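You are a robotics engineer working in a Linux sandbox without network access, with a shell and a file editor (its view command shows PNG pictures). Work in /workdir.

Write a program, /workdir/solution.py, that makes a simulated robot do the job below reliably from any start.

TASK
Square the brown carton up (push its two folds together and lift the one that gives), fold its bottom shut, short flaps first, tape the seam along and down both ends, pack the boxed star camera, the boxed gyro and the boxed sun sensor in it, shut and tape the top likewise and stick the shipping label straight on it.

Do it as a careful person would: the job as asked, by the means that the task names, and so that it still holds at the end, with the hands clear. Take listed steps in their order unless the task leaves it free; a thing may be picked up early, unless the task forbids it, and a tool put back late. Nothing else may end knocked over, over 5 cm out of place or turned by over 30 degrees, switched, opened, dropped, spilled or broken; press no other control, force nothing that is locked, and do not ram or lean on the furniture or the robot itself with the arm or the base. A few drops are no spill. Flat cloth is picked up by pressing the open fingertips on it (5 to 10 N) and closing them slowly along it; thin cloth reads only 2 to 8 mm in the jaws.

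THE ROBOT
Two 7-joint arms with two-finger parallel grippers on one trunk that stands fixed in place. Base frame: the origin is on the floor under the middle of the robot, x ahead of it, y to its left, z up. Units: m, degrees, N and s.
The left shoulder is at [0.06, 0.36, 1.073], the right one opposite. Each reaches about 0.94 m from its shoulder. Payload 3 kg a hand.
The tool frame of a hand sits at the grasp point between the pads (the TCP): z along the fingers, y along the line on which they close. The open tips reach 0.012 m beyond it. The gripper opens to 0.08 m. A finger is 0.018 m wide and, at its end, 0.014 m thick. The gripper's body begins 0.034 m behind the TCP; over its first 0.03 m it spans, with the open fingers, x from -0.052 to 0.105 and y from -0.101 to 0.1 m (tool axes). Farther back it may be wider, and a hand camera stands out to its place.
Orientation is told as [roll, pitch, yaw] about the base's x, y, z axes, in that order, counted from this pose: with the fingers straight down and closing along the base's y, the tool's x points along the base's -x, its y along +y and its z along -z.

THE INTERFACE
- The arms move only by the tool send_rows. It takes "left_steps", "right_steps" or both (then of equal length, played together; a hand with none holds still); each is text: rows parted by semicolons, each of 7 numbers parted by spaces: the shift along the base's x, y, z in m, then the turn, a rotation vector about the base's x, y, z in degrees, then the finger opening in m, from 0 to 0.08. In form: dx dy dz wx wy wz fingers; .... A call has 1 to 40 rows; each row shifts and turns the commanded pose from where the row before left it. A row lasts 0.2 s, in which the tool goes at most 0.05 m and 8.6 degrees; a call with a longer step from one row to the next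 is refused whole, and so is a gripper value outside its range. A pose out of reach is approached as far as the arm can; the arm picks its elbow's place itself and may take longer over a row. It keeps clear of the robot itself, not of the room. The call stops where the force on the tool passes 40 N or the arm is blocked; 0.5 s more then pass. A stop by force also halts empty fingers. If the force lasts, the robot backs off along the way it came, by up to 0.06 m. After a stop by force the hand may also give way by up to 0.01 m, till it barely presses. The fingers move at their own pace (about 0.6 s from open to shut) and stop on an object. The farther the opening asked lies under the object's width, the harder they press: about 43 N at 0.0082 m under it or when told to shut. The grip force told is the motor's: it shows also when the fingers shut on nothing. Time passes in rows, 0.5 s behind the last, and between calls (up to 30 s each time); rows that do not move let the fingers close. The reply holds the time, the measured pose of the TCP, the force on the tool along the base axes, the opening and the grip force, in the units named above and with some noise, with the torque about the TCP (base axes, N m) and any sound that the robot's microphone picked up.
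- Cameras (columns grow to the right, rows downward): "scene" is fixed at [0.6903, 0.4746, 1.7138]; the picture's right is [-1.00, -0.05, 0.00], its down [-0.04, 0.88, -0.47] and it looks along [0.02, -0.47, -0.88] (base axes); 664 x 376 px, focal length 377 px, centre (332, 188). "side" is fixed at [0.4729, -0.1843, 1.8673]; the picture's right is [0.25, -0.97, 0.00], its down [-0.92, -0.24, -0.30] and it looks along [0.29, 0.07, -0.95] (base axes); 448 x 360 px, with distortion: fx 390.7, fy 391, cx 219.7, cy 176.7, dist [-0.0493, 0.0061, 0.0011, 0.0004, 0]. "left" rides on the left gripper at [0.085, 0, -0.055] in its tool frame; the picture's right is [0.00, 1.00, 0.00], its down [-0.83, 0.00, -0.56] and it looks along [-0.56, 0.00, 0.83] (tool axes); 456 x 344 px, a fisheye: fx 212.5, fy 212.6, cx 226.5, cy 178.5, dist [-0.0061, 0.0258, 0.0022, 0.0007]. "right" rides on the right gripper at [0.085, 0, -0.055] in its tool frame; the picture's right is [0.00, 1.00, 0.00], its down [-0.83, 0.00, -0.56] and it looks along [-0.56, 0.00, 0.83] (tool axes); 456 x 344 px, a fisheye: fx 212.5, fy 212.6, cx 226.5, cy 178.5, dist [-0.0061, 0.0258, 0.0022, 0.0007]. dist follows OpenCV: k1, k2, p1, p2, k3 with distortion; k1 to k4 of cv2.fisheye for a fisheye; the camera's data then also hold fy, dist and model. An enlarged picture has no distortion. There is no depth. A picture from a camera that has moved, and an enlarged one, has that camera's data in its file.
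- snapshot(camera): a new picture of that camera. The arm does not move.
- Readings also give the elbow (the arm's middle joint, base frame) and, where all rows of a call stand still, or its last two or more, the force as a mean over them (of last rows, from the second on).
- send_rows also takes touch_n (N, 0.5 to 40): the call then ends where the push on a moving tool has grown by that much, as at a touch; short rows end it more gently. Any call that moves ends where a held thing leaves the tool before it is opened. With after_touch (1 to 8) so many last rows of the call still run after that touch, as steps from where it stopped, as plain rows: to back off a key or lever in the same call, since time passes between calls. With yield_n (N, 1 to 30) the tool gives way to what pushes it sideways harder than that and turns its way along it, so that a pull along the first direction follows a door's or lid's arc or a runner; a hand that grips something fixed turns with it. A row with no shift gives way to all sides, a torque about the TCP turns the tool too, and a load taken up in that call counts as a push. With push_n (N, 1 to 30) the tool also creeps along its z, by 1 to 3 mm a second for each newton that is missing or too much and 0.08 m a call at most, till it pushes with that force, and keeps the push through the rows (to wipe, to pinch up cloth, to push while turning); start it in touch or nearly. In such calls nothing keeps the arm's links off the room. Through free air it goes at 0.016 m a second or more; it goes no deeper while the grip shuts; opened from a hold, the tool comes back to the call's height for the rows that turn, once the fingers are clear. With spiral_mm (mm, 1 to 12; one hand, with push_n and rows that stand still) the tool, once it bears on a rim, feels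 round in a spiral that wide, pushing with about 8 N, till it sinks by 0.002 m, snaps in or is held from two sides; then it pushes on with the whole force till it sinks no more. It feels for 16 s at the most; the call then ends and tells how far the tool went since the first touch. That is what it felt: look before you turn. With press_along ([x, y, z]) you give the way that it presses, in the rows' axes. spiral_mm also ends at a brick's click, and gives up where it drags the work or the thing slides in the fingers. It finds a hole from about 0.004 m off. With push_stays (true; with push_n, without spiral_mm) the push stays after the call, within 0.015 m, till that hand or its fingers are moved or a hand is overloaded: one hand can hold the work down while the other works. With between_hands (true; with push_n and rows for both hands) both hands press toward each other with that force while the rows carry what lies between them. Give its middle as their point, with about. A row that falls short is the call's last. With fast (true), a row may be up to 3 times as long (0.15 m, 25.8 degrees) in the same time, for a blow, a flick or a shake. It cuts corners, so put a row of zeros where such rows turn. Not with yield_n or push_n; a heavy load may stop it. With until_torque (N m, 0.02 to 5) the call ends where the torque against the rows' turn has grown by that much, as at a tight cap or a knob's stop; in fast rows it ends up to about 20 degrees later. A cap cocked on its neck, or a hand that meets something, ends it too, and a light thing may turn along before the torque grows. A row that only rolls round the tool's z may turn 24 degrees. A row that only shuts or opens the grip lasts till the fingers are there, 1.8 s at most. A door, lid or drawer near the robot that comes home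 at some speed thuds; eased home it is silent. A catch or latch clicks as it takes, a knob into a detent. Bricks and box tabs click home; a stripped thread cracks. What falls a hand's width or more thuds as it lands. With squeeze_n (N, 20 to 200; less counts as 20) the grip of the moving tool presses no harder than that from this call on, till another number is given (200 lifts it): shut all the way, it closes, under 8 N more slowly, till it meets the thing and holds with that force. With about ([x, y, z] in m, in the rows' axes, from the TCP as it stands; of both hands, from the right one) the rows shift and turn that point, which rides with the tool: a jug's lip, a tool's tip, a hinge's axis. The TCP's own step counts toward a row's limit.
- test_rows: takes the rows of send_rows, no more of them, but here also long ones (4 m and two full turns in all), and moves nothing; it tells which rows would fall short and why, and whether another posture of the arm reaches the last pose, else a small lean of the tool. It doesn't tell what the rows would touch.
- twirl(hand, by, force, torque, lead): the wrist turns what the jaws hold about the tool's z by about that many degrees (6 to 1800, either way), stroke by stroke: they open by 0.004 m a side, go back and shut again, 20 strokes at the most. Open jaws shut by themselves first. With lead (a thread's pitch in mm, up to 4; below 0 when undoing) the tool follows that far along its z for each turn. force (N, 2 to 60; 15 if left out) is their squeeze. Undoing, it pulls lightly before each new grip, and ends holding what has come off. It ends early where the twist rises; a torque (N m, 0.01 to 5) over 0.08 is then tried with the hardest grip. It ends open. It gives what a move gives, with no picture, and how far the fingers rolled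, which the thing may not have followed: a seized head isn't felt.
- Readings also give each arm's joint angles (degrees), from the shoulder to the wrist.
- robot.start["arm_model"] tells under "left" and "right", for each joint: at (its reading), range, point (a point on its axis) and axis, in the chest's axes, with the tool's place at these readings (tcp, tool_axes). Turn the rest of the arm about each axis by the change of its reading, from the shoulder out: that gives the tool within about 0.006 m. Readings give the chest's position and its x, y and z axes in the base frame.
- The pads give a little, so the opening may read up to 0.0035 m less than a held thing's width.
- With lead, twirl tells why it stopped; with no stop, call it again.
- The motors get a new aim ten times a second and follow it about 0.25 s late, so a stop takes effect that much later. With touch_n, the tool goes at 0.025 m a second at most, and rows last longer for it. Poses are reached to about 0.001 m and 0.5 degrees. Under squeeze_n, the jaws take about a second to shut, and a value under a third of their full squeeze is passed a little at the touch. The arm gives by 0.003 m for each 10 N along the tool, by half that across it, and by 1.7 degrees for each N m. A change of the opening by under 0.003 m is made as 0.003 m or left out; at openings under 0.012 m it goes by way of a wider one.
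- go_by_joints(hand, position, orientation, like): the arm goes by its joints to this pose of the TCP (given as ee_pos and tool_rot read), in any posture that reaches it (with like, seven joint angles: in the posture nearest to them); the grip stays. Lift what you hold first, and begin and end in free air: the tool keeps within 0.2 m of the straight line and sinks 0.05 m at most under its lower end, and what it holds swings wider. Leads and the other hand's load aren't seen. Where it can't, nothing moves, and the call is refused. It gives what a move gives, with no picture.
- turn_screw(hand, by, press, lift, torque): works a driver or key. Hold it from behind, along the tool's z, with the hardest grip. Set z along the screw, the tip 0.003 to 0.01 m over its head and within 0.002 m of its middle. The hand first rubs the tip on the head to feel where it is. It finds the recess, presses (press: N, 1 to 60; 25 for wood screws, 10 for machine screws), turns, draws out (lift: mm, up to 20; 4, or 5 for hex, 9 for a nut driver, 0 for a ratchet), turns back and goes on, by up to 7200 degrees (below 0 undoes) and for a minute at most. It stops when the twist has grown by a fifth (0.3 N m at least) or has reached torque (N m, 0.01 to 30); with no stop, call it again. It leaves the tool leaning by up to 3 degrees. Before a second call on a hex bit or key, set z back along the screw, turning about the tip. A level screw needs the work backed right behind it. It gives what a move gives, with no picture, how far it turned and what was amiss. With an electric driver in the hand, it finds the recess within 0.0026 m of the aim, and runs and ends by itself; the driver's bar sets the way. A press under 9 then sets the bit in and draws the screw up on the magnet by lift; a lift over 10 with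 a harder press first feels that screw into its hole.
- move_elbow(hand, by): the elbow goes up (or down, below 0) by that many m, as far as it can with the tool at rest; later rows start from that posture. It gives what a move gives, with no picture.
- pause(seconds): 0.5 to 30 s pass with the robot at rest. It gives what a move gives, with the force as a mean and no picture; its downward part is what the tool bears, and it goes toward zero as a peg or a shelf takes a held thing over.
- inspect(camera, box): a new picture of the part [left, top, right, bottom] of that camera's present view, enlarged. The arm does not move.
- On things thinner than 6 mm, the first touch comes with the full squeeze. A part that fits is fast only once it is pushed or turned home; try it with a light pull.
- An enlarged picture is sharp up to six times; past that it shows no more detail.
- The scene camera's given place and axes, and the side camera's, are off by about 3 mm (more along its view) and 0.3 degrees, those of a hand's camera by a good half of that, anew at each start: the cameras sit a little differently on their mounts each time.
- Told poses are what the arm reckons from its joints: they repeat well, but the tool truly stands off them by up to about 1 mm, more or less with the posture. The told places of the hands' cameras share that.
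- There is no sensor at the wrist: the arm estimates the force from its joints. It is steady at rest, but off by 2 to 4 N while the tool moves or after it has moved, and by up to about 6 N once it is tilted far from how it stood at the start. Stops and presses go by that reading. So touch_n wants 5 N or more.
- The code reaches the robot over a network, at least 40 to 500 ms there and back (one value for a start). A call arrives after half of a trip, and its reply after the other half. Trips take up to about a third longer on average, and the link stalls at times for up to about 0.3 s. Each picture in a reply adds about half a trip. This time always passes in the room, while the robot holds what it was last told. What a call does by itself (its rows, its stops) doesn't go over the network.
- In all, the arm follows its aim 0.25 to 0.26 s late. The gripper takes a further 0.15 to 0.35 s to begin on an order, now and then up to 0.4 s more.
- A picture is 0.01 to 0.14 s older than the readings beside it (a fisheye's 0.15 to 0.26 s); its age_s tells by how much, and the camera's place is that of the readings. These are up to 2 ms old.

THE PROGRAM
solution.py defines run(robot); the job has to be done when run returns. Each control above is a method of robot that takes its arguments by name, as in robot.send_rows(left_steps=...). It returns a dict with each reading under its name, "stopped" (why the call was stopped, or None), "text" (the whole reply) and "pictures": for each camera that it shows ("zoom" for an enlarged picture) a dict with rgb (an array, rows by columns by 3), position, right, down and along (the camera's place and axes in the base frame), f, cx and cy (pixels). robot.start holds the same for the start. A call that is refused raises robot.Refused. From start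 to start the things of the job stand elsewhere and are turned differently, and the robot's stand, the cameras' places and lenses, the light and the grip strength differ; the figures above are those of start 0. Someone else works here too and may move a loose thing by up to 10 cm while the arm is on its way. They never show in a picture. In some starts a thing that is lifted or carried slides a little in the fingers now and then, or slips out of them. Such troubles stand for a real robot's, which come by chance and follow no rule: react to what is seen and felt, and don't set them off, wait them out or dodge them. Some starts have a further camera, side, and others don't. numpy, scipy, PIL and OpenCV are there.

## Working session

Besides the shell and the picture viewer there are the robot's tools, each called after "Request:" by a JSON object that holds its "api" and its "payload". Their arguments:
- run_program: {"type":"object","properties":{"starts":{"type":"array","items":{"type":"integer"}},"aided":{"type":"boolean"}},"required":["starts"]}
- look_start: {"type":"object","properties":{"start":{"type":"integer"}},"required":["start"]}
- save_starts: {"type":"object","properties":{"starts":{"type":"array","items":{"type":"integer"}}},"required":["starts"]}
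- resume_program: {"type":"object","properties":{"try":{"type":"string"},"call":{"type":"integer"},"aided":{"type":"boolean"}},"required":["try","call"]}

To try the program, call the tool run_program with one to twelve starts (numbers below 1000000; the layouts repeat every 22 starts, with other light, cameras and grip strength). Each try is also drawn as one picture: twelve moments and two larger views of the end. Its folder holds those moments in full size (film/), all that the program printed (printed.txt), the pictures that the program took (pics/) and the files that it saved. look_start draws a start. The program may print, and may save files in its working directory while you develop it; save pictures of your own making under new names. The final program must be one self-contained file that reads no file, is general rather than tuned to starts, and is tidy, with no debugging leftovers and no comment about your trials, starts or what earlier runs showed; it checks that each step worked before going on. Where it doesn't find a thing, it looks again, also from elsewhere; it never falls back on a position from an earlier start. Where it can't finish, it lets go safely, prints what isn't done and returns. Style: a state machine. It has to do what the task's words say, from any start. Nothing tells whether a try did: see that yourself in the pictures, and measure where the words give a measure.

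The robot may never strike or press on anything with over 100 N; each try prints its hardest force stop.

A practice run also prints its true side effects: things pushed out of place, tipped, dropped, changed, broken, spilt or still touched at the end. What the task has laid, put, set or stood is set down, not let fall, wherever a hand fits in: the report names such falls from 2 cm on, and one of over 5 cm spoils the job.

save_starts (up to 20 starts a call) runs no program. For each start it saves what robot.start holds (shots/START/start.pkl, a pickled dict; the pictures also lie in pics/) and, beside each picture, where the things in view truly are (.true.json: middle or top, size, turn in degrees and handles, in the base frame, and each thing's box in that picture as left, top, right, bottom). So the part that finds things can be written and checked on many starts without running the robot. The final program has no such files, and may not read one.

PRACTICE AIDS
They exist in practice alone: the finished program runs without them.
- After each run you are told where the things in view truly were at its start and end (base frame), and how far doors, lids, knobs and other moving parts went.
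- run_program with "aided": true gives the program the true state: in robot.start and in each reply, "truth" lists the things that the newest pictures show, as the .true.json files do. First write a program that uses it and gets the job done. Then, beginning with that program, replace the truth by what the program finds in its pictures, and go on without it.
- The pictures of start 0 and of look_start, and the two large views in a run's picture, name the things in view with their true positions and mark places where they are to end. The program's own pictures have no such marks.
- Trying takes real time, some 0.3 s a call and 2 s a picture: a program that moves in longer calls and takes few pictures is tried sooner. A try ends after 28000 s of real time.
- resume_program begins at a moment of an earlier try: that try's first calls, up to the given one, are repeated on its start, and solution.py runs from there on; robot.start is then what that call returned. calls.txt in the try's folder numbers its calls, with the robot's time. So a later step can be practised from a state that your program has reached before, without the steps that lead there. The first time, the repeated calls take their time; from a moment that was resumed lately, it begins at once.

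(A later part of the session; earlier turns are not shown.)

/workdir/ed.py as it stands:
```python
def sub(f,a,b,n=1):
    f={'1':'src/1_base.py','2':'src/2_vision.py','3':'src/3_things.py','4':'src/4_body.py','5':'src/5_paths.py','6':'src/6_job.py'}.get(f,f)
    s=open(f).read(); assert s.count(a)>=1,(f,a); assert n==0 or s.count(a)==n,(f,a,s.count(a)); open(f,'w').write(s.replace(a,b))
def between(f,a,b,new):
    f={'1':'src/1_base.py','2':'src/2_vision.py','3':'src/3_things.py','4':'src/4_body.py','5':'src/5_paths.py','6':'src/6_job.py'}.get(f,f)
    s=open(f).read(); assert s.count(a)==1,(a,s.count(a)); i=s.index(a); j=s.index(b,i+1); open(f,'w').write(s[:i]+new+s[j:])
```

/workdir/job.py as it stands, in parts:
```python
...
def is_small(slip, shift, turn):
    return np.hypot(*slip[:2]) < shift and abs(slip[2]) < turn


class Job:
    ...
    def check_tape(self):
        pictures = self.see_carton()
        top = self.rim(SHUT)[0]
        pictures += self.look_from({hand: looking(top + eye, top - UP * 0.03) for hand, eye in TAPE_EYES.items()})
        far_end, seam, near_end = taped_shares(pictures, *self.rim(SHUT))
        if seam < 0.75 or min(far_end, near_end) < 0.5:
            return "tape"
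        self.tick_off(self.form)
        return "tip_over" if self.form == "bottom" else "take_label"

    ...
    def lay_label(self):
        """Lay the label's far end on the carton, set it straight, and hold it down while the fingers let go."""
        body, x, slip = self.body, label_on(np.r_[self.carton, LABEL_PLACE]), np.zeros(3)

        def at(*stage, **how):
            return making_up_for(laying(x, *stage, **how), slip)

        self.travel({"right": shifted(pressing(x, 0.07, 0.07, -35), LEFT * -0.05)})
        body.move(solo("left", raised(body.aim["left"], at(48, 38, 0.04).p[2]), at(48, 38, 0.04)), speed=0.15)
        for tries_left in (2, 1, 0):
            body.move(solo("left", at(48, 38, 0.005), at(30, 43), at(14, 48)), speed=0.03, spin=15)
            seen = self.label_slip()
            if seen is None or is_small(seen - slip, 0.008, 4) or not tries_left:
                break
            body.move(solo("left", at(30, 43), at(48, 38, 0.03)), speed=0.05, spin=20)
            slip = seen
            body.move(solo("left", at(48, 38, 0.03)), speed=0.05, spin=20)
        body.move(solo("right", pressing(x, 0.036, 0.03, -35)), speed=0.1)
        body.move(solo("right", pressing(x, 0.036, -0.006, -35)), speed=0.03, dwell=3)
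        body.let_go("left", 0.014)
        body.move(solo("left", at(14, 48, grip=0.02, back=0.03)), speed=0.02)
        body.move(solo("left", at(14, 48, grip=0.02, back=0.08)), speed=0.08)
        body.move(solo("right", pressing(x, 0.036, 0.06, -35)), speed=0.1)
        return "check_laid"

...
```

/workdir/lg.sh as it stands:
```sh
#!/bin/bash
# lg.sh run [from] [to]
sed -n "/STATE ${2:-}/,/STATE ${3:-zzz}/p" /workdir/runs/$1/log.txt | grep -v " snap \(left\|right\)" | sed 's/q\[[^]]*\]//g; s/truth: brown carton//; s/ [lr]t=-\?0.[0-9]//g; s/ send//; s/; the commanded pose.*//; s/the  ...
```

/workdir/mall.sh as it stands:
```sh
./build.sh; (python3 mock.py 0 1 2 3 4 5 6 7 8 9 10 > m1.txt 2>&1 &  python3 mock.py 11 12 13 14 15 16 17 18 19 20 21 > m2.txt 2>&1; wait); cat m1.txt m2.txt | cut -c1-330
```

```bash
cd /workdir && W=150 ./lg.sh 050_start0 | sed 's/\[0.62[0-9], -0.10[0-9], 0.792\] y162.0 t90//' | cut -c1-170 | head -90; grep "slip label\|LABEL" runs/050_start0/log.txt
```

```text
STATE take_label call 490 t=935 wall=0
 [491 939s] travel:1245 | R [ 0.5496 -0.4205 1.0996] F[ 1 -1 1] g0.08 
 [492 942s] look_from:1249 | L [0.7896 0.3279 0.9601] F[1 2 1] g0.0798 
 find label feeder: [ 0.844 0.327 24. ] fits [(0.87, 0.7)] truth: shipping label [0.844, 0.329, 0.815] y-66.0 t0 label feeder [0.868, 0.339, 0.777] y-
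 [494 944s] travel:1245 | L [0.7197 0.3273 1.0712] F[0 1 2] g0.0798 
 [495 946s] travel:1245 go_b | L [0.7002 0.3148 1.0698] F[-1 -1 -2] g0.0798 
 [496 948s] travel:1245 go_b | L [0.7205 0.2823 1.0694] F[-2 2 1] g0.0798 
 [497 950s] travel:1245 | L [0.7501 0.2818 0.8521] F[-1 0 2] g0.0302 
 [498 951s] take_label:1794 | L [0.7644 0.2886 0.8256] F[-4 -1 0] g0.0302 
  shipping label [0.844, 0.329, 0.815] y-66.0 t0 bt=90.4 bb=90.0 lt=90.7 rt=93.2 lw=87.5 ft=90.3
 [499 954s] take_label:1795 | L [0.8007 0.3051 0.8384] F[-2 0 1] g0.0302 
  shipping label [0.845, 0.329, 0.82] y-66.0 t0 bt=90.4 bb=90.0 lt=90.7 lw=87.5 rt=93.2 ft=90.3
 [500 956s] take_label:1796 | L [0.7999 0.3045 0.8381] F[-6 -1 2] g0.0004 
  shipping label [0.848, 0.33, 0.827] y-66.0 t0 bt=90.4 bb=90.0 lt=90.7 lw=87.5 rt=93.2 ft=90.3
 [501 959s] take_label:1798 | L [0.709 0.2646 0.8981] F[-1 -1 0] g0.0004 
  shipping label [0.743, 0.285, 0.856] y-67.0 t50 bt=90.4 bb=90.0 rt=93.2 lt=90.7 ft=90.3 lw=87.5
STATE lay_label call 501 t=959 wall=32
 [502 965s] travel:1245 | R [ 0.6999 -0.1266 0.9297] F[ 1 0 -1] g0.0296 
 [503 968s] lay_label:1815 | L [ 0.6047 -0.0518 0.9636] F[-2 2 2] g0.0004 
  shipping label [0.639, -0.073, 0.922] y-120.0 t49 lt=90.7 ft=90.3 rt=93.2 bt=90.4 lw=87.5 bb=90.0
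 [504 972s] lay_label:1817 | L [ 0.5868 -0.0454 0.8902] F[1 0 2] g0.0004 
  shipping label [0.632, -0.068, 0.87] y-118.0 t21 rt=93.2 ft=90.3 bt=90.4 lt=90.7 lw=87.5 bb=90.0
 slip label [ -0.0036 -0.0091 -11. ] [Fit(x=array([ -0.0036, -0.0091, -11. , 31.875 , 29.75 ]), match=0.7838866095570993, seen=0.8031970320647899)] tr
 [507 975s] lay_label:1821 | L [ 0.6045 -0.0514 0.9539] F[-1 -2 1] g0.0004 
  shipping label [0.639, -0.072, 0.913] y-120.0 t49 ft=90.3 lt=90.7 rt=93.2 bt=90.3 lw=87.5 fb=90.0
 [508 977s] lay_label:1823 | L [ 0.6104 -0.0436 0.9509] F[-4 -2 1] g0.0004 
  shipping label [0.649, -0.055, 0.909] y-111.0 t49 ft=90.3 lt=90.7 rt=93.2 bt=90.3 lw=87.5 fb=90.0
 [509 980s] lay_label:1817 | L [ 0.5923 -0.038 0.8863] F[-2 -2 3] g0.0004 
  shipping label [0.641, -0.051, 0.866] y-110.0 t18 rt=93.2 ft=90.3 bt=90.3 lt=90.7 fb=90.0 lw=87.5
 slip label [ 0.0057 -0.011 -13.5 ] [Fit(x=array([ 0.0057, -0.011 , -13.5 , 19.625 , 31.75 ]), match=0.8482364521964962, seen=0.7727803578674075)] tru
 [512 983s] lay_label:1821 | L [ 0.6107 -0.0432 0.9514] F[-2 -1 2] g0.0004 
  shipping label [0.649, -0.054, 0.91] y-111.0 t49 ft=90.3 lt=90.7 rt=93.2 bt=90.3 lw=87.5 fb=90.0
 [513 984s] lay_label:1823 | L [ 0.6143 -0.0505 0.9466] F[-2 1 3] g0.0004 
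  shipping label [0.653, -0.059, 0.905] y-109.0 t50 ft=90.3 lt=90.7 rt=93.2 bt=90.3 lw=87.5 fb=90.0
 [514 988s] lay_label:1817 | L [ 0.5958 -0.0441 0.8811] F[2 0 4] g0.0004 
  shipping label [0.646, -0.056, 0.863] y-109.0 t8 ft=90.3 rt=93.2 bt=90.3 lt=90.7 fb=90.0 lw=87.5
 slip label [ 0. -0.0085 -12. ] [Fit(x=array([ 0. , -0.0085, -12. , 28.5 , 43.5 ]), match=0.8641873562912882, seen=0.8518708360696408)] truth: shippin
 [517 990s] lay_label:1824 | R [ 0.6676 -0.0653 0.8905] F[1 1 0] g0.0296 
  shipping label [0.646, -0.056, 0.863] y-109.0 t8 ft=90.3 rt=93.2 lt=90.7 bt=90.3 lw=87.5 fb=90.0
 [518 993s] lay_label:1825 | R [ 0.6677 -0.0653 0.8602] F[-4 -2 15] g0.03 
  shipping label [0.646, -0.056, 0.863] y-109.0 t11 ft=90.3 lt=90.7 rt=93.2 bt=90.2 lw=87.5 fb=90.0
 [519 995s] lay_label:1826 | L [ 0.5954 -0.0443 0.8814] F[-1 1 2] g0.0143 
  shipping label [0.643, -0.056, 0.861] y-109.0 t16 ft=90.3 lt=90.7 rt=93.2 bt=90.2 lw=87.5 fb=90.0
 [520 997s] lay_label:1827 | L [ 0.5761 -0.0376 0.9032] F[-1 0 0] g0.0203 
  shipping label [0.64, -0.054, 0.848] y-109.0 t8 ft=90.3 lt=90.7 rt=93.2 bt=90.2 lw=87.5 fb=90.0
 [521 999s] lay_label:1828 | L [ 0.5445 -0.0274 0.9404] F[ 0 -1 1] g0.0203 
  shipping label [0.64, -0.054, 0.848] y-109.0 t7 ft=90.3 lt=90.7 bt=90.2 lw=87.5 rt=93.2 fb=90.0
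 [522 1001s] lay_label:1829 | R [ 0.6679 -0.0649 0.9203] F[2 0 0] g0.0296 
  shipping label [0.64, -0.054, 0.845] y-109.0 t0 ft=90.3 lt=90.7 bt=90.2 rt=93.2 lw=87.5 fb=90.0
STATE check_laid call 522 t=1001 wall=130
 [523 1004s] look_from:1249 | L [0.5597 0.1884 1.1399] F[ 1 1 -1] g0.0798 | R [ 0.5596 -0.2401 1.1389] F[-1 1 1] g0.0796 
 find top: None fits [(0.81, 0.76, [0.648, -0.027, 72.375, 3.844, 90.0, 90.0, 111.0, 89.625])]  ft=90.3 rt=93.2 bt=90
 find labelled: [ 0.6476 -0.0267 72.3125 2. 90. 90. 111. 89.625 -0.0277 0.0006 -0.9375] fits [(0.94, 0.88)]  ft=90.3 
STATE press_label call 525 t=1004 wall=137
 [526 1008s] travel:1245 | L [0.5498 0.4196 1.0997] F[1 0 1] g0.0798 
 [527 1012s] travel:1245 | R [ 0.6723 -0.0653 0.897 ] F[0 0 2] g0.0302 
 [528 1013s] press_label:1844 | R [ 0.6728 -0.0637 0.8821] F[-1 -1 1] g0.0302 
  shipping label [0.64, -0.054, 0.845] y-109.0 t0 ft=90.3 lt=90.7 bt=90.2 lw=87.5 rt=93.2
 [529 1016s] press_label:1845 | R [ 0.6734 -0.0645 0.8574] F[-1 -2 12] g0.0302 
  shipping label [0.64, -0.054, 0.845] y-109.0 t0 ft=90.3 lt=90.7 bt=90.2 lw=87.5 rt=93.2
 [530 1017s] press_label:1846 | R [ 0.6727 -0.0641 0.8824] F[ 2 -1 -1] g0.0302 
  shipping label [0.64, -0.054, 0.845] y-109.0 t0 ft=90.3 lt=90.7 bt=90.2 rt=93.2 lw=87.5
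 [531 1018s] press_label:1844 | R [ 0.6388 -0.0529 0.8822] F[-1 -1 0] g0.0302 
  shipping label [0.64, -0.054, 0.845] y-109.0 t0 ft=90.3 bt=90.2 lt=90.7 rt=93.2 lw=87.5
 [532 1021s] press_label:1845 | R [ 0.639 -0.0527 0.8573] F[-2 -2 14] g0.0304 
  shipping label [0.64, -0.054, 0.845] y-109.0 t0 ft=90.3 bt=90.2 lt=90.7 rt=93.2 lw=87.5
 [533 1022s] press_label:1846 | R [ 0.6387 -0.0529 0.8817] F[ 1 -2 1] g0.0302 
  shipping label [0.64, -0.054, 0.845] y-109.0 t0 ft=90.3 bt=90.2 lt=90.7 rt=93.2 lw=87.5
 [534 1024s] press_label:1844 | R [ 0.6022 -0.0405 0.882 ] F[ 1 -1 -1] g0.0302 
  shipping label [0.64, -0.054, 0.845] y-109.0 t0 ft=90.3 rt=93.2 bt=90.2 lt=90.7 lw=87.5
 [535 1026s] press_label:1845 | R [ 0.6024 -0.0402 0.8573] F[-3 -3 12] g0.0304 
  shipping label [0.64, -0.054, 0.845] y-109.0 t0 ft=90.3 rt=93.2 bt=90.2 lt=90.7 lw=87.5
 [536 1028s] press_label:1846 | R [ 0.6029 -0.0406 0.8823] F[1 0 0] g0.0302 
  shipping label [0.64, -0.054, 0.845] y-109.0 t0 ft=90.3 rt=93.2 bt=90.2 lt=90.7 lw=87.5
STATE check_label call 536 t=1028 wall=169
 [537 1031s] look_from:1249 | L [0.562 0.1863 1.1398] F[ 0 1 -2] g0.0798 | R [ 0.5618 -0.2407 1.1401] F[ 2 -1 0] g0.0798 
 find labelled: [ 0.6476 -0.0271 72.75 3.5312 90. 90. 111. 89.625 -0.0275 0.0006 -1.5 ] fits [(0.94, 0.88)]  ft=90.3 
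STATE finish call 539 t=1031 wall=176
 [540 1034s] free_hands:1868 | L [0.562 0.1867 1.1397] F[ 0 1 -1] g0.0798 
 [541 1036s] free_hands:1868 | R [ 0.5618 -0.2406 1.1401] F[ 2 -1 0] g0.0798 
 [542 1037s] free_hands:1868 | L [0.5609 0.19 1.184 ] F[ 0 0 -1] g0.0798 | R [ 0.5604 -0.2442 1.1853] F[-1 1 0] g0.0798 
 [543 1038s] free_hands:1868 | L [0.5611 0.1896 1.184 ] F[ 0 0 -1] g0.0798 | R [ 0.5606 -0.2441 1.1851] F[0 0 0] g0.0798 
 [544 1041s] travel:1245 | L [0.5506 0.42 1.0993] F[-1 1 0] g0.0798 | R [ 0.55 -0.4202 1.0995] F[ 0 -1 1] g0.0798 
LABEL [ 0.6476 -0.0271 72.75 3.5312 90. 90. 111. 89.625 -0.0275 0.0006 -1.5 ] truth: shipping label [0.64, -0.054, 0.845] y-109.0 t0
    slip label [ -0.0036  -0.0091 -11.    ] [Fit(x=array([ -0.0036,  -0.0091, -11.    ,  31.875 ,  29.75  ]), match=0.7838866095570993, seen=0.8031970320647899)] truth: shipping label [0.632, -0.069, 0.87] y-118.0 t21
    slip label [  0.0057  -0.011  -13.5   ] [Fit(x=array([  0.0057,  -0.011 , -13.5   ,  19.625 ,  31.75  ]), match=0.8482364521964962, seen=0.7727803578674075)] truth: shipping label [0.641, -0.051, 0.866] y-110.0 t18
    slip label [  0.      -0.0085 -12.    ] [Fit(x=array([  0.    ,  -0.0085, -12.    ,  28.5   ,  43.5   ]), match=0.8641873562912882, seen=0.8518708360696408)] truth: shipping label [0.646, -0.056, 0.863] y-109.0 t8
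LABEL [  0.6476  -0.0271  72.75     3.5312  90.      90.     111.      89.625   -0.0275   0.0006  -1.5   ] truth: shipping label [0.64, -0.054, 0.845] y-109.0 t0
```

```bash
cd /workdir && cat > cfg.py <<'EOF'
RESUME=None
WATCH=('square_up','tip_over','fold_','spread','drag','tape','label','pack','push_gyro','set_down','take')
def hook(job): return False
EOF
cat > e.py <<'EOF'
from ed import *
sub('6', 'is_small(seen - slip, 0.008, 4)', 'is_small(seen - slip, 0.012, 4)')
sub('6', 'if seam < 0.75 or min(far_end, near_end) < 0.5:', 'if seam < 0.65 or min(far_end, near_end) < 0.4:')
EOF
python3 e.py; bash mall.sh | grep -v "joints?"
```

```text
0 last finish y 0.02 -0.03 0.02 t 688 cpu 8 gyro:l0 (0.58 0.38 0) sun :l0 (0.70 0.48 270) tape:r0 (0.77 -0.38 0) tape:r0 (0.77 -0.38 0) gyro:l28 sun :l28 star:r12 tape:r0 (0.76 -0.35 -7) {'take_label': 2}
1 last finish y 0.02 0.0 0.02 t 661 cpu 7 tape:r0 (0.71 -0.36 0) tape:r0 (0.71 -0.36 0) gyro:l28 sun :l28 star:r12 tape:r0 (0.70 -0.21 4) {'pack': 6, 'take_label': 2}
2 last finish y 0.02 -0.04 0.02 t 668 cpu 8 star:r-10 (0.66 -0.45 45) tape:r0 (0.80 -0.32 0) tape:r0 (0.80 -0.32 0) gyro:l28 sun :l28 star:r12 tape:r0 (0.76 -0.26 8) {'tape': -7, 'take_label': 2}
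3 last finish y 0.02 0.0 0.02 t 674 cpu 8 star:r0 (0.66 -0.45 225) tape:r0 (0.80 -0.32 0) tape:r0 (0.80 -0.32 0) gyro:l28 sun :l28 star:r12 tape:r0 (0.81 -0.23 2) {'take_label': 2}
4 last finish y 0.02 -0.03 0.02 t 671 cpu 8 gyro:l0R (0.58 0.55 135) tape:r0 (0.71 -0.36 0) tape:r0 (0.71 -0.36 0) gyro:l28 sun :l28 star:r12 tape:r0 (0.71 -0.31 8) {'take_label': 2}
5 last finish y 0.02 -0.05 0.02 t 698 cpu 9 gyro:l0R (0.58 0.48 135) sun :l10 (0.74 0.55 225) tape:r0 (0.80 -0.38 0) tape:r0 (0.80 -0.38 0) gyro:l28 sun :l28 star:r12 tape:r0 (0.72 -0.36 6) {'tape': 5, 'take_label': 2}
6 last finish y 0.02 -0.02 0.02 t 701 cpu 7 sun :l40 (0.62 0.48 45) tape:r0 (0.80 -0.46 0) tape:r0 (0.80 -0.46 0) gyro:l28 sun :l28 star:r12 tape:r0 (0.75 -0.25 5) {'take_label': 2}
7 last finish y 0.02 -0.03 0.02 t 674 cpu 8 gyro:l-10L (0.70 0.45 225) tape:r0 (0.80 -0.32 0) tape:r0 (0.80 -0.32 0) gyro:l28 sun :l28 star:r12 tape:r0 (0.80 -0.24 27) {'take_label': 2}
8 last finish y 0.02 -0.03 0.02 t 673 cpu 8 sun :l0 (0.74 0.55 0) tape:r0 (0.80 -0.32 0) tape:r0 (0.80 -0.32 0) gyro:l28 sun :l28 star:r12 tape:r0 (0.74 -0.25 16) {'take_label': 2}
9 last finish y 0.02 0.03 0.02 t 727 cpu 9 gyro:l0 (0.66 0.41 180) sun :l-20 (0.66 0.55 180) tape:r0 (0.80 -0.48 0) star:r0 (0.58 -0.41 0) tape:r0 (0.80 -0.48 0) gyro:l28 sun :l28 star:r12 tape:r0 (0.70 -0.21 0) {'take_label': 2}
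10 last finish y 0.02 0.01 0.02 t 670 cpu 8 star:r0 (0.78 -0.55 45) tape:r0 (0.80 -0.32 0) tape:r0 (0.80 -0.32 0) gyro:l28 sun :l28 star:r12 tape:r0 (0.78 -0.21 5) {'square_up': 8, 'take_label': 2}
11 last finish y 0.02 -0.02 0.02 t 700 cpu 8 gyro:l0R (0.66 0.41 0) sun :l40 (0.66 0.55 270) tape:r0 (0.80 -0.32 0) tape:r0 (0.80 -0.32 0) gyro:l28 sun :l28 star:r12 tape:r0 (0.75 -0.25 5) {'take_label': 2}
12 last finish y 0.02 -0.03 0.02 t 678 cpu 8 gyro:l0 (0.74 0.38 0) tape:r0 (0.80 -0.32 0) tape:r0 (0.80 -0.32 0) gyro:l28 sun :l28 star:r12 tape:r0 (0.73 -0.26 5) {'take_label': 2}
13 last finish y 0.02 -0.03 0.02 t 692 cpu 9 gyro:l0R (0.70 0.45 0) sun :l0 (0.58 0.55 225) tape:r0 (0.80 -0.32 0) tape:r0 (0.80 -0.32 0) gyro:l28 sun :l28 star:r12 tape:r0 (0.78 -0.27 12) {'take_label': 2}
14 last finish y -0.05 -0.03 -0.05 t 700 cpu 9 gyro:l-10 (0.58 0.31 180) sun :r-20 (0.62 -0.52 180) tape:r0 (0.80 -0.40 0) tape:r0 (0.80 -0.40 0) gyro:l28 sun :r28 star:r12 tape:r0 (0.76 -0.34 -10) {'take_label': 2}
15 last finish y 0.02 -0.03 0.02 t 674 cpu 8 gyro:l0 (0.58 0.38 135) sun :l20 (0.66 0.48 225) tape:r0 (0.84 -0.34 -12) gyro:l28 sun :l28 star:r12 tape:r0 (0.84 -0.34 -12) {'take_label': 2}
16 last finish y 0.02 -0.01 0.02 t 690 cpu 8 gyro:l0 (0.70 0.48 0) star:r0 (0.78 -0.55 225) tape:r0 (0.80 -0.32 0) tape:r0 (0.80 -0.32 0) gyro:l28 sun :l28 star:r12 tape:r0 (0.75 -0.24 10) {'take_label': 2}
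17 last finish y 0.02 -0.03 0.02 t 712 cpu 8 gyro:r40L (0.58 -0.45 45) sun :l0 (0.78 0.34 270) tape:r0 (0.87 -0.46 -10) gyro:r28 sun :l28 star:r12 tape:r0 (0.87 -0.46 -10) {'take_label': 2}
18 last finish y 0.02 -0.03 0.02 t 655 cpu 7 tape:r0 (0.80 -0.32 0) tape:r0 (0.80 -0.32 0) gyro:l28 sun :l28 star:r12 tape:r0 (0.74 -0.27 4) {'pack': 7, 'take_label': 2}
19 last finish y 0.02 -0.03 0.02 t 722 cpu 9 gyro:l0 (0.70 0.41 0) sun :l0R (0.78 0.55 90) star:r-30 (0.78 -0.58 0) tape:r0 (0.74 -0.40 0) tape:r0 (0.74 -0.40 0) gyro:l28 sun :l28 star:r12 tape:r0 (0.74 -0.36 -4) {'make_room': 8, 'take_label': 2}
20 last finish y 0.02 0.01 0.02 t 704 cpu 8 gyro:l40 (0.58 0.58 135) tape:r0 (0.80 -0.32 0) tape:r0 (0.80 -0.32 0) gyro:l28 sun :l28 star:r12 tape:r0 (0.77 -0.21 12) {'take_label': 2}
21 last finish y 0.02 -0.02 0.02 t 684 cpu 8 sun :l40 (0.58 0.48 225) tape:r0 (0.80 -0.32 0) tape:r0 (0.80 -0.32 0) gyro:l28 sun :l28 star:r12 tape:r0 (0.80 -0.23 20) {'take_label': 2}
```

Request:
{"api": "run_program", "payload": {"starts": [2,4,14,17], "aided": true}}

```text
start 2: the program ran to its end; ended at 792 s after 403 calls; force stops 0; side effects: none; picture: runs/051_start2/film.png
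truly, at the start (base frame, m): brown carton middle [0.687, 0.111, 0.742], turned -78.0 degrees; boxed star camera middle [0.775, -0.424, 0.761], turned 36.0 degrees; brown carton inside top [0.643, 0.101, 0.818], turned -78.0 degrees; boxed gyro middle [0.666, 0.379, 0.76], turned -25.0 degrees; boxed sun sensor middle [0.777, 0.29, 0.756], turned 9.0 degrees; shipping label middle [0.899, 0.391, 0.815], turned -64.0 degrees; brown carton back bottom flap middle [0.631, -0.055, 0.751], turned to 0.0 degrees (shut 90.0, open 0.0); brown carton back wall middle [0.718, -0.036, 0.751], turned to 178.0 degrees (shut 90.0, open 0.0); brown carton left bottom flap middle [0.596, 0.127, 0.748], turned to 0.0 degrees (shut 90.0, open 0.0); red tape gun middle [0.764, -0.261, 0.769], turned 8.0 degrees; brown carton front bottom flap middle [0.6, 0.092, 0.742], turned to 0.0 degrees (shut 90.0, open 0.0); brown carton back top flap middle [0.804, -0.018, 0.751], turned to 0.0 degrees (shut 90.0, open 0.0); brown carton left wall middle [0.679, 0.145, 0.748], turned to 2.0 degrees (shut 90.0, open 0.0); brown carton left top flap middle [0.762, 0.162, 0.748], turned to 0.0 degrees (shut 90.0, open 0.0)
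truly, at the end (base frame, m): brown carton middle [0.625, -0.114, 0.792], turned 162.0 degrees; boxed star camera middle [0.651, -0.02, 0.804], turned 73.0 degrees; brown carton inside top [0.649, -0.041, 0.748], turned 162.0 degrees; boxed gyro middle [0.657, -0.004, 0.763], turned 72.0 degrees; boxed sun sensor middle [0.637, -0.067, 0.761], turned 163.0 degrees; shipping label middle [0.624, -0.062, 0.845], turned -109.0 degrees; red tape gun middle [0.74, -0.296, 0.769], turned -6.0 degrees; brown carton front top flap middle [0.637, -0.077, 0.843], turned to 90.3 degrees (shut 90.0, open 0.0)
truly, parts that move: brown carton back bottom flap turns from 90 (shut) to 0 (open) degrees: 0 at the start, 0 to 90.4 on the way, 90 at the end; brown carton back wall turns from 90 (shut) to 0 (open) degrees: 178 at the start, 46.9 to 178 on the way, 92.6 at the end; brown carton left bottom flap turns from 90 (shut) to 0 (open) degrees: 0 at the start, 0 to 157.1 on the way, 89.7 at the end; brown carton front bottom flap turns from 90 (shut) to 0 (open) degrees: 0 at the start, -2 to 90.4 on the way, 90 at the end; brown carton back top flap turns from 90 (shut) to 0 (open) degrees: 0 at the start, -64.6 to 90.4 on the way, 90.2 at the end; brown carton left wall turns from 90 (shut) to 0 (open) degrees: 2 at the start, 2 to 133.1 on the way, 87.4 at the end; brown carton left top flap turns from 90 (shut) to 0 (open) degrees: 0 at the start, 0 to 157.6 on the way, 92.1 at the end; brown carton front top flap turns from 90 (shut) to 0 (open) degrees: 0 at the start, -63.5 to 90.4 on the way, 90.3 at the end
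last state finish t=792
pack: the sun sensor has met something
pack: stopped in row 1 (right hand): the held thing left the tool; the commanded pose is now the measured one
put_gun_back: stopped in row 18 (right hand): the held thing left the tool; the commanded pose is now the measured one
LABEL [ 0.6437 -0.0377 71.5     5.3125 90.     90.     98.625  89.625  -0.0305  0.0125  0.    ] truth: brown carton inside [0.649, -0.041, 0.748] y162.0 tNone shipping label [0.624, -0.062, 0.845] y-109.0 t0

start 4: the program ran to its end; ended at 342 s after 199 calls; force stops 1, the hardest at 40 N; side effects: none; picture: runs/051_start4/film.png
truly, at the start (base frame, m): brown carton middle [0.689, 0.081, 0.742], turned -82.0 degrees; boxed star camera middle [0.615, -0.478, 0.761], turned 3.0 degrees; brown carton inside top [0.645, 0.075, 0.818], turned -82.0 degrees; boxed gyro middle [0.706, 0.288, 0.76], turned 153.0 degrees; boxed sun sensor middle [0.817, 0.308, 0.756], turned -20.0 degrees; shipping label middle [0.689, 0.419, 0.815], turned -85.0 degrees; brown carton back bottom flap middle [0.623, -0.08, 0.751], turned to 0.0 degrees (shut 90.0, open 0.0); brown carton back wall middle [0.711, -0.067, 0.751], turned to 178.0 degrees (shut 90.0, open 0.0); red tape gun middle [0.71, -0.309, 0.769], turned 8.0 degrees; brown carton front bottom flap middle [0.601, 0.068, 0.742], turned to 0.0 degrees (shut 90.0, open 0.0); brown carton back top flap middle [0.799, -0.054, 0.751], turned to 0.0 degrees (shut 90.0, open 0.0); brown carton left bottom flap middle [0.6, 0.103, 0.748], turned to 0.0 degrees (shut 90.0, open 0.0); brown carton left wall middle [0.684, 0.116, 0.748], turned to 2.0 degrees (shut 90.0, open 0.0); label feeder middle [0.715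, 0.422, 0.777], turned -85.0 degrees; brown carton front top flap middle [0.777, 0.094, 0.742], turned to 0.0 degrees (shut 90.0, open 0.0); brown carton left top flap middle [0.768, 0.128, 0.748], turned to 0.0 degrees (shut 90.0, open 0.0)
truly, at the end (base frame, m): brown carton middle [0.661, 0.047, 0.842], turned -90.0 degrees; boxed star camera middle [0.615, -0.478, 0.761], turned 3.0 degrees; brown carton inside top [0.616, -0.022, 0.875], turned -90.0 degrees; boxed gyro middle [0.583, 0.55, 0.76], turned 134.0 degrees; boxed sun sensor middle [0.817, 0.308, 0.756], turned -20.0 degrees; shipping label middle [0.689, 0.419, 0.815], turned -85.0 degrees; label feeder middle [0.715, 0.422, 0.777], turned -85.0 degrees; red tape gun middle [0.709, -0.36, 0.769], turned 0.0 degrees; brown carton back bottom flap middle [0.572, -0.106, 0.844], turned to 0.0 degrees (shut 90.0, open 0.0); brown carton back wall middle [0.66, -0.106, 0.844], turned to 115.7 degrees (shut 90.0, open 0.0); brown carton left bottom flap middle [0.576, 0.018, 0.944], turned to 0.0 degrees (shut 90.0, open 0.0); brown carton left wall middle [0.661, 0.018, 0.944], turned to 64.3 degrees (shut 90.0, open 0.0)
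truly, parts that move: brown carton back bottom flap turns from 90 (shut) to 0 (open) degrees: 0 at the start, 0 to 0 on the way, 0 at the end; brown carton back wall turns from 90 (shut) to 0 (open) degrees: 178 at the start, 46.1 to 178 on the way, 115.7 at the end; brown carton front bottom flap turns from 90 (shut) to 0 (open) degrees: 0 at the start, 0 to 0 on the way, 0 at the end; brown carton back top flap turns from 90 (shut) to 0 (open) degrees: 0 at the start, 0 to 0 on the way, 0 at the end; brown carton left bottom flap turns from 90 (shut) to 0 (open) degrees: 0 at the start, 0 to 0 on the way, 0 at the end; brown carton left wall turns from 90 (shut) to 0 (open) degrees: 2 at the start, 2 to 133.9 on the way, 64.3 at the end; brown carton front top flap turns from 90 (shut) to 0 (open) degrees: 0 at the start, 0 to 0.1 on the way, 0.1 at the end; brown carton left top flap turns from 90 (shut) to 0 (open) degrees: 0 at the start, 0 to 0 on the way, 0 at the end
last state recover t=342
square_up: stopped in row 4 (left hand): the force on the tool passed its limit at 40 N (the readings are from after the stop); the commanded pose is now the measured one
check_squared: the carton does not stand as it should
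check_squared: the carton does not stand as it should
check_squared: the carton does not stand as it should
check_squared: the carton does not stand as it should
check_squared: the carton does not stand as it should
check_squared: the carton does not stand as it should
check

start 14: the program ran to its end; ended at 749 s after 378 calls; force stops 0; side effects: none; picture: runs/051_start14/film.png
truly, at the start (base frame, m): brown carton middle [0.692, -0.012, 0.742], turned -107.0 degrees; boxed star camera middle [0.767, -0.54, 0.761], turned 68.0 degrees; brown carton inside top [0.65, 0.001, 0.818], turned -107.0 degrees; boxed gyro middle [0.658, 0.208, 0.76], turned -180.0 degrees; boxed sun sensor middle [0.859, -0.151, 0.756], turned 174.0 degrees; shipping label middle [0.755, 0.287, 0.815], turned -82.0 degrees; brown carton back bottom flap middle [0.563, -0.13, 0.751], turned to 0.0 degrees (shut 90.0, open 0.0); brown carton back wall middle [0.648, -0.156, 0.751], turned to 178.0 degrees (shut 90.0, open 0.0); brown carton left bottom flap middle [0.622, 0.046, 0.748], turned to 0.0 degrees (shut 90.0, open 0.0); brown carton back top flap middle [0.733, -0.182, 0.751], turned to 0.0 degrees (shut 90.0, open 0.0); brown carton front bottom flap middle [0.608, 0.014, 0.742], turned to 0.0 degrees (shut 90.0, open 0.0); label feeder middle [0.781, 0.291, 0.777], turned -82.0 degrees; red tape gun middle [0.755, -0.345, 0.769], turned -10.0 degrees; brown carton left wall middle [0.703, 0.021, 0.748], turned to 2.0 degrees (shut 90.0, open 0.0); brown carton left top flap middle [0.784, -0.004, 0.748], turned to 0.0 degrees (shut 90.0, open 0.0); brown carton front top flap middle [0.777, -0.039, 0.742], turned to 0.0 degrees (shut 90.0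, open 0.0)
truly, at the end (base frame, m): brown carton middle [0.627, -0.103, 0.792], turned 162.0 degrees; boxed star camera middle [0.649, -0.013, 0.804], turned 73.0 degrees; brown carton inside top [0.651, -0.03, 0.748], turned 162.0 degrees; boxed gyro middle [0.654, 0.008, 0.763], turned -108.0 degrees; boxed sun sensor middle [0.636, -0.052, 0.761], turned -16.0 degrees; shipping label middle [0.628, -0.049, 0.845], turned -108.0 degrees; red tape gun middle [0.755, -0.342, 0.769], turned -10.0 degrees; label feeder middle [0.781, 0.291, 0.777], turned -82.0 degrees; brown carton front top flap middle [0.639, -0.067, 0.843], turned to 90.3 degrees (shut 90.0, open 0.0)
truly, parts that move: brown carton back bottom flap turns from 90 (shut) to 0 (open) degrees: 0 at the start, 0 to 90.3 on the way, 90 at the end; brown carton back wall turns from 90 (shut) to 0 (open) degrees: 178 at the start, 45.9 to 178 on the way, 92.5 at the end; brown carton left bottom flap turns from 90 (shut) to 0 (open) degrees: 0 at the start, 0 to 163.1 on the way, 91.8 at the end; brown carton back top flap turns from 90 (shut) to 0 (open) degrees: 0 at the start, -62.6 to 90.3 on the way, 90.2 at the end; brown carton front bottom flap turns from 90 (shut) to 0 (open) degrees: 0 at the start, -2.1 to 90.3 on the way, 90 at the end; brown carton left wall turns from 90 (shut) to 0 (open) degrees: 2 at the start, 2 to 134.1 on the way, 87.5 at the end; brown carton left top flap turns from 90 (shut) to 0 (open) degrees: 0 at the start, 0 to 154.4 on the way, 90.2 at the end; brown carton front top flap turns from 90 (shut) to 0 (open) degrees: 0 at the start, -63.9 to 90.3 on the way, 90.3 at the end
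last state finish t=748
make_room: the fingers missed the gyro
LABEL [  0.6484  -0.0251  70.5      5.7188  90.      90.     102.      88.5     -0.0275   0.0114   1.2188] truth: brown carton inside [0.651, -0.03, 0.748] y162.0 tNone shipping label [0.628, -0.049, 0.845] y-108.0 t0

start 17: the program ran to its end; ended at 454 s after 271 calls; force stops 0; side effects: none; picture: runs/051_start17/film.png
truly, at the start (base frame, m): brown carton middle [0.688, -0.114, 0.742], turned -107.0 degrees; boxed star camera middle [0.639, -0.566, 0.761], turned 137.0 degrees; brown carton inside top [0.645, -0.1, 0.818], turned -107.0 degrees; boxed gyro middle [0.923, -0.138, 0.76], turned 120.0 degrees; boxed sun sensor middle [0.75, 0.145, 0.756], turned -110.0 degrees; shipping label middle [0.907, 0.2, 0.815], turned -102.0 degrees; brown carton back bottom flap middle [0.559, -0.231, 0.751], turned to 0.0 degrees (shut 90.0, open 0.0); brown carton right bottom flap middle [0.552, -0.265, 0.744], turned to -0.0 degrees (shut 90.0, open 0.0); brown carton left bottom flap middle [0.617, -0.055, 0.748], turned to 0.0 degrees (shut 90.0, open 0.0); brown carton front bottom flap middle [0.603, -0.087, 0.742], turned to 0.0 degrees (shut 90.0, open 0.0); brown carton right wall middle [0.633, -0.291, 0.744], turned to 2.0 degrees (shut 90.0, open 0.0); brown carton back wall middle [0.643, -0.257, 0.751], turned to 178.0 degrees (shut 90.0, open 0.0); brown carton left wall middle [0.698, -0.08, 0.748], turned to 2.0 degrees (shut 90.0, open 0.0); brown carton left top flap middle [0.779, -0.105, 0.748], turned to 0.0 degrees (shut 90.0, open 0.0); brown carton back top flap middle [0.728, -0.283, 0.751], turned to 0.0 degrees (shut 90.0, open 0.0); brown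 carton front top flap middle [0.773, -0.14, 0.742], turned to 0.0 degrees (shut 90.0, open 0.0)
truly, at the end (base frame, m): brown carton middle [0.621, -0.1, 0.866], turned -19.0 degrees; boxed star camera middle [0.639, -0.566, 0.761], turned 137.0 degrees; brown carton inside top [0.645, -0.027, 0.911], turned -19.0 degrees; boxed gyro middle [0.58, -0.445, 0.76], turned 90.0 degrees; boxed sun sensor middle [0.78, 0.338, 0.756], turned -90.0 degrees; shipping label middle [0.907, 0.2, 0.815], turned -102.0 degrees; brown carton front bottom flap middle [0.63, -0.071, 0.941], turned to 52.1 degrees (shut 90.0, open 0.0); red tape gun middle [0.809, -0.288, 0.767], turned -168.0 degrees; brown carton right bottom flap middle [0.719, -0.051, 0.91], turned to 94.3 degrees (shut 90.0, open 0.0)
truly, parts that move: brown carton back bottom flap turns from 90 (shut) to 0 (open) degrees: 0 at the start, 0 to 90.4 on the way, 52 at the end; brown carton right bottom flap turns from 90 (shut) to 0 (open) degrees: -0 at the start, -0 to 161.1 on the way, 94.3 at the end; brown carton left bottom flap turns from 90 (shut) to 0 (open) degrees: 0 at the start, 0 to 155.6 on the way, 91 at the end; brown carton front bottom flap turns from 90 (shut) to 0 (open) degrees: 0 at the start, -0.9 to 90.3 on the way, 52.1 at the end; brown carton right wall turns from 90 (shut) to 0 (open) degrees: 2 at the start, 2 to 133.1 on the way, 87.4 at the end; brown carton back wall turns from 90 (shut) to 0 (open) degrees: 178 at the start, 46.9 to 178 on the way, 92.6 at the end; brown carton left wall turns from 90 (shut) to 0 (open) degrees: 2 at the start, 2 to 133.1 on the way, 87.4 at the end; brown carton left top flap turns from 90 (shut) to 0 (open) degrees: 0 at the start,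 0 to 0 on the way, 0 at the end
last state recover t=454
make_room: stopped in row 4 (right hand): the held thing left the tool; the commanded pose is now the measured one
recover: a pose is out of reach
tape: the tape gun has slid in the fingers
tape: stopped (right hand): the held thing left the tool; the commanded pose is now the measured one
recover: cannot find the tape gun
recover: cannot find the tape gun
recover: cannot find the tape gun
recover: cannot find the tape gun
recover: cannot find the tape gun
recover: cannot find the tape gun
recov
```

```bash
cd /workdir && W=250 ./lg.sh 051_start4 square_up | head -48
```

```text
STATE square_up call 30 t=52 wall=79
 [31 56s] travel:1245 | L [0.6736 0.2029 0.8975] F[ 0 -1 0] g0.0403 | R [ 0.731 -0.1888 0.8996] F[ 0 -2 -2] g0.0399 
 find flat: [0.6918 0.0823 8.3438 2. ] fits [(0.97, 0.41)] [0.689, 0.081, 0.742] y-82.0 t0 brown carton inside [0.645, 0.075, 0.818] y-82.0 tNone lw=2.0 lb=0.0 bt=0.0 bb=0.0 ft=0.0
 [34 59s] square_up:1546 | L [0.6737 0.2037 0.7711] F[ 1 -2 0] g0.0403 | R [ 0.7318 -0.1886 0.7719] F[ 0 -1 -1] g0.0399 
 [0.689, 0.081, 0.742] y-82.0 t0 lw=2.0 lb=0.0 bt=0.0 ft=0.0 bb=0.0 fb=0.0
 [35 61s] square_up:1547 | L [0.6753 0.1958 0.7583] F[0 4 0] g0.0406 | R [ 0.7309 -0.1806 0.7595] F[ 1 -4 -1] g0.0399 
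 [0.69, 0.082, 0.742] y-82.0 t0 lw=2.0 lb=0.0 ft=0.0 bt=0.0 fb=0.0 bb=0.0
 [36 65s] square_up:1548 | L [0.6595 0.1456 0.7539] F[ 1 -2 0] g0.0403 | R [ 0.6606 -0.2513 0.7581] F[0 1 0] g0.0399 
 [0.659, 0.02, 0.742] y-90.0 t0 lw=2.0 lb=0.0 bt=0.0 bb=0.0 ft=0.0
 [37 67s] square_up:1549 | L [0.6609 0.1403 0.754 ] F[-1 17 2] g0.0406 | R [ 0.661 -0.2468 0.758 ] F[ 0 -17 3] g0.0399 
 [0.66, 0.02, 0.742] y-90.0 t0 lw=2.0 lb=0.0 bt=0.0 bb=0.0 fb=0.0
 [38 76s] square_up:1552 | L [0.6592 0.1347 0.901 ] F[ 2 1 -2] g0.0406 | R [ 0.6608 -0.0708 0.9118] F[ 0 -4 -1] g0.0399 
 [0.66, 0.039, 0.822] y-90.0 t42 lw=125.5 lb=0.0 bt=0.0 bb=0.0 ft=0.1 fb=0.0
 [39 78s] square_up:1552 | L [0.6595 0.1276 0.9217] F[ 1 0 -3] g0.0406 | R [ 0.6611 -0.0538 0.913 ] F[ 0 -2 2] g0.0399 
 [0.66, 0.047, 0.829] y-89.0 t53 lw=133.9 lb=0.0 bt=0.0 bb=0.0 ft=0.1 fb=0.0
 [40 80s] square_up:1553 | L [0.6608 0.139 0.8911] F[1 1 0] g0.0403 | R [ 0.66 -0.0731 0.9097] F[ 0 -2 1] g0.0399 
 TEXT stopped in row 4 (left hand): passed its limit at 40 N (the readings are from after the stop)
 [0.66, 0.042, 0.814] y-90.0 t41 lw=121.4 lb=0.0 bb=0.0 bt=0.0 ft=0.1 fb=0.0
square_up: stopped in row 4 (left hand): passed its limit at 40 N (the readings are from after the stop)
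STATE recover call 40 t=80 wall=117
 [41 82s] free_hands:1868 | L [0.6608 0.1388 0.8911] F[ 1 0 -2] g0.0556 
 [42 84s] free_hands:1868 | R [ 0.6602 -0.0733 0.9094] F[-1 -2 2] g0.0549 
 [43 86s] free_hands:1868 | L [0.6608 0.1502 0.9326] F[ 1 0 -1] g0.0553 | R [ 0.6606 -0.0698 0.9535] F[ 2 0 -3] g0.0549 
 [44 88s] free_hands:1868 | L [0.6609 0.1502 1.0698] F[ 1 -2 -2] g0.0553 | R [ 0.6605 -0.0703 1.0701] F[ 1 0 -2] g0.0549 
 [45 92s] look_from:1249 | L [0.6704 0.2705 1.1002] F[ 1 -1 0] g0.0801 | R [ 0.67 -0.2206 1.0993] F[-1 0 -2] g0.0798 
 find tape gun: [ 0.7098 -0.3585 0.8438] fits [(0.93, 0.85), (0.48, 0.48)] truth: red tape gun [0.709, -0.36, 0.769] y0.0 t0
 find gyro: [ 0.5833 0.5507 132.6562 0.74 ] fits [(0.94, 0.86)] truth: gyro [0.583, 0.55, 0.76] y134.0 t0
 find sun sensor: None fits [(0.43, 0.78, [0.818, 0.31, -20.625, 0.74])] truth: sun sensor [0.817, 0.308, 0.756] y-20.0 t0
 find star camera: [ 0.6162 -0.4787 1.875 0.74 ] fits [(0.97, 0.9)] truth: star camera [0.615, -0.478, 0.761] y3.0 t0
 [48 96s] look_from:1249 | L [0.6199 0.4497 1.1499] F[ 0 -2 -1] g0.0801 | R [ 0.6201 -0.4495 1.1503] F[0 1 0] g0.0798 
 find sun sensor: None fits [(0.43, 0.82, [0.817, 0.31, -21.797, 0.74])] truth: sun sensor [0.817, 0.308, 0.756] y-20.0 t0
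 [51 101s] look_from:1249 | L [0.7204 0.1502 1.1192] F[ 0 -1 1] g0.0801 | R [ 0.7202 -0.1496 1.1201] F[0 0 0] g0.0798 
 find sun sensor: [ 0.8189 0.3115 -19.6875 0.74 ] fits [(0.77, 0.8)] truth: sun sensor [0.817, 0.308, 0.756] y-20.0 t0
STATE check_squared call 53 t=101 wall=151
 [54 105s] look_from:1249 | L [0.574 0.2334 1.1406] F[ 1 0 -1] g0.0801 | R [ 0.5739 -0.1939 1.1395] F[0 0 0] g0.0798 
 [55 108s] look_from:1251 go_b | L [0.5741 0.2339 1.1401] F[ 2 -1 2] g0.0801 
 find lying: None fits [(0.8, 0.94, [0.665, -0.037, 0.0, 102.875])] [0.661, 0.047, 0.842] y-90.0 t64 brown carton inside [0.616, -0.022, 0.875] y-90.0 tNone lb=0.0 lw=64.3 bb=0.0 fb=0.0 bt=0.0 ft=0.1 rb=0.0
 find lying: None fits [(0.8, 0.95, [0.665, -0.036, 0.0, 102.5])] [0.661, 0.047, 0.842] y-90.0 t64 brown carton inside [0.616, -0.022, 0.875] y-90.0 tNone lb=0.0 lw=64.3 bb=0.0 fb=0.0 bt=0.0 ft=0.1 rb=0.0
 find lying: None fits [(0.79, 0.93, [0.665, -0.039, -0.844, 100.375])] [0.661, 0.047, 0.842] y-90.0 t64 brown carton inside [0.616, -0.022, 0.875] y-90.0 tNone lb=0.0 lw=64.3 bb=0.0 fb=0.0 bt=0.0 ft=0.1 rb=0.0
 find lying: None fits [(0.8, 0.93, [0.665, -0.039, -1.0, 102.5])] [0.661, 0.047, 0.842] y-90.0 t64 brown carton inside [0.616, -0.022, 0.875] y-90.0 tNone lb=0.0 lw=64.3 bb=0.0 fb=0.0 bt=0.0 ft=0.1 rb=0.0
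 find lying: None fits [(0.8, 0.94, [0.665, -0.038, 0.0, 102.5])] [0.661, 0.047, 0.842] y-90.0 t64 brown carton inside [0.616, -0.022, 0.875] y-90.0 tNone lb=0.0 lw=64.3 bb=0.0 fb=0.0 bt=0.0 ft=0.1 rb=0.0
 find lying: None fits [(0.8, 0.93, [0.667, -0.04, -1.156, 102.75])] [0.661, 0.047, 0.842] y-90.0 t64 brown carton inside [0.616, -0.022, 0.875] y-90.0 tNone lb=0.0 lw=64.3 bb=0.0 fb=0.0 bt=0.0 ft=0.1 rb=0.0
 [58 112s] look_from:1249 | L [0.6888 0.2661 1.1252] F[ 0 -1 0] g0.0801 | R [ 0.69 -0.2257 1.1252] F[0 0 0] g0.0798 
 find lying: None fits [(0.77, 0.93, [0.662, -0.037, 2.0, 102.0])] [0.661, 0.047, 0.842] y-90.0 t64 brown carton inside [0.616, -0.022, 0.875] y-90.0 tNone lw=64.3 bt=0.0 lb=0.0 bb=0.0 ft=0.1 fb=0.0
 find lying: None fits [(0.77, 0.92, [0.66, -0.04, 5.125, 101.0])] [0.661, 0.047, 0.842] y-90.0 t64 brown carton inside [0.616, -0.022, 0.875] y-90.0 tNone lw=64.3 bt=0.0 lb=0.0 bb=0.0 ft=0.1 fb=0.0
 find lying: None fits [(0.78, 0.87, [0.662, -0.052, 23.906, 104.0])] [0.661, 0.047, 0.842] y-90.0 t64 brown carton inside [0.616, -0.022, 0.875] y-90.0 tNone lw=64.3 bt=0.0 lb=0.0 bb=0.0 ft=0.1 fb=0.0
 find lying: None fits [(0.77, 0.93, [0.661, -0.037, 3.0, 102.0])] [0.661, 0.047, 0.842] y-90.0 t64 brown carton inside [0.616, -0.022, 0.875] y-90.0 tNone lw=64.3 bt=0.0 lb=0.0 bb=0.0 ft=0.1 fb=0.0
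 find lying: None fits [(0.78, 0.86, [0.664, -0.054, 25.438, 103.75])] [0.661, 0.047, 0.842] y-90.0 t64 brown carton inside [0.616, -0.022, 0.875] y-90.0 tNone lw=64.3 bt=0.0 lb=0.0 bb=0.0 ft=0.1 fb=0.0
```

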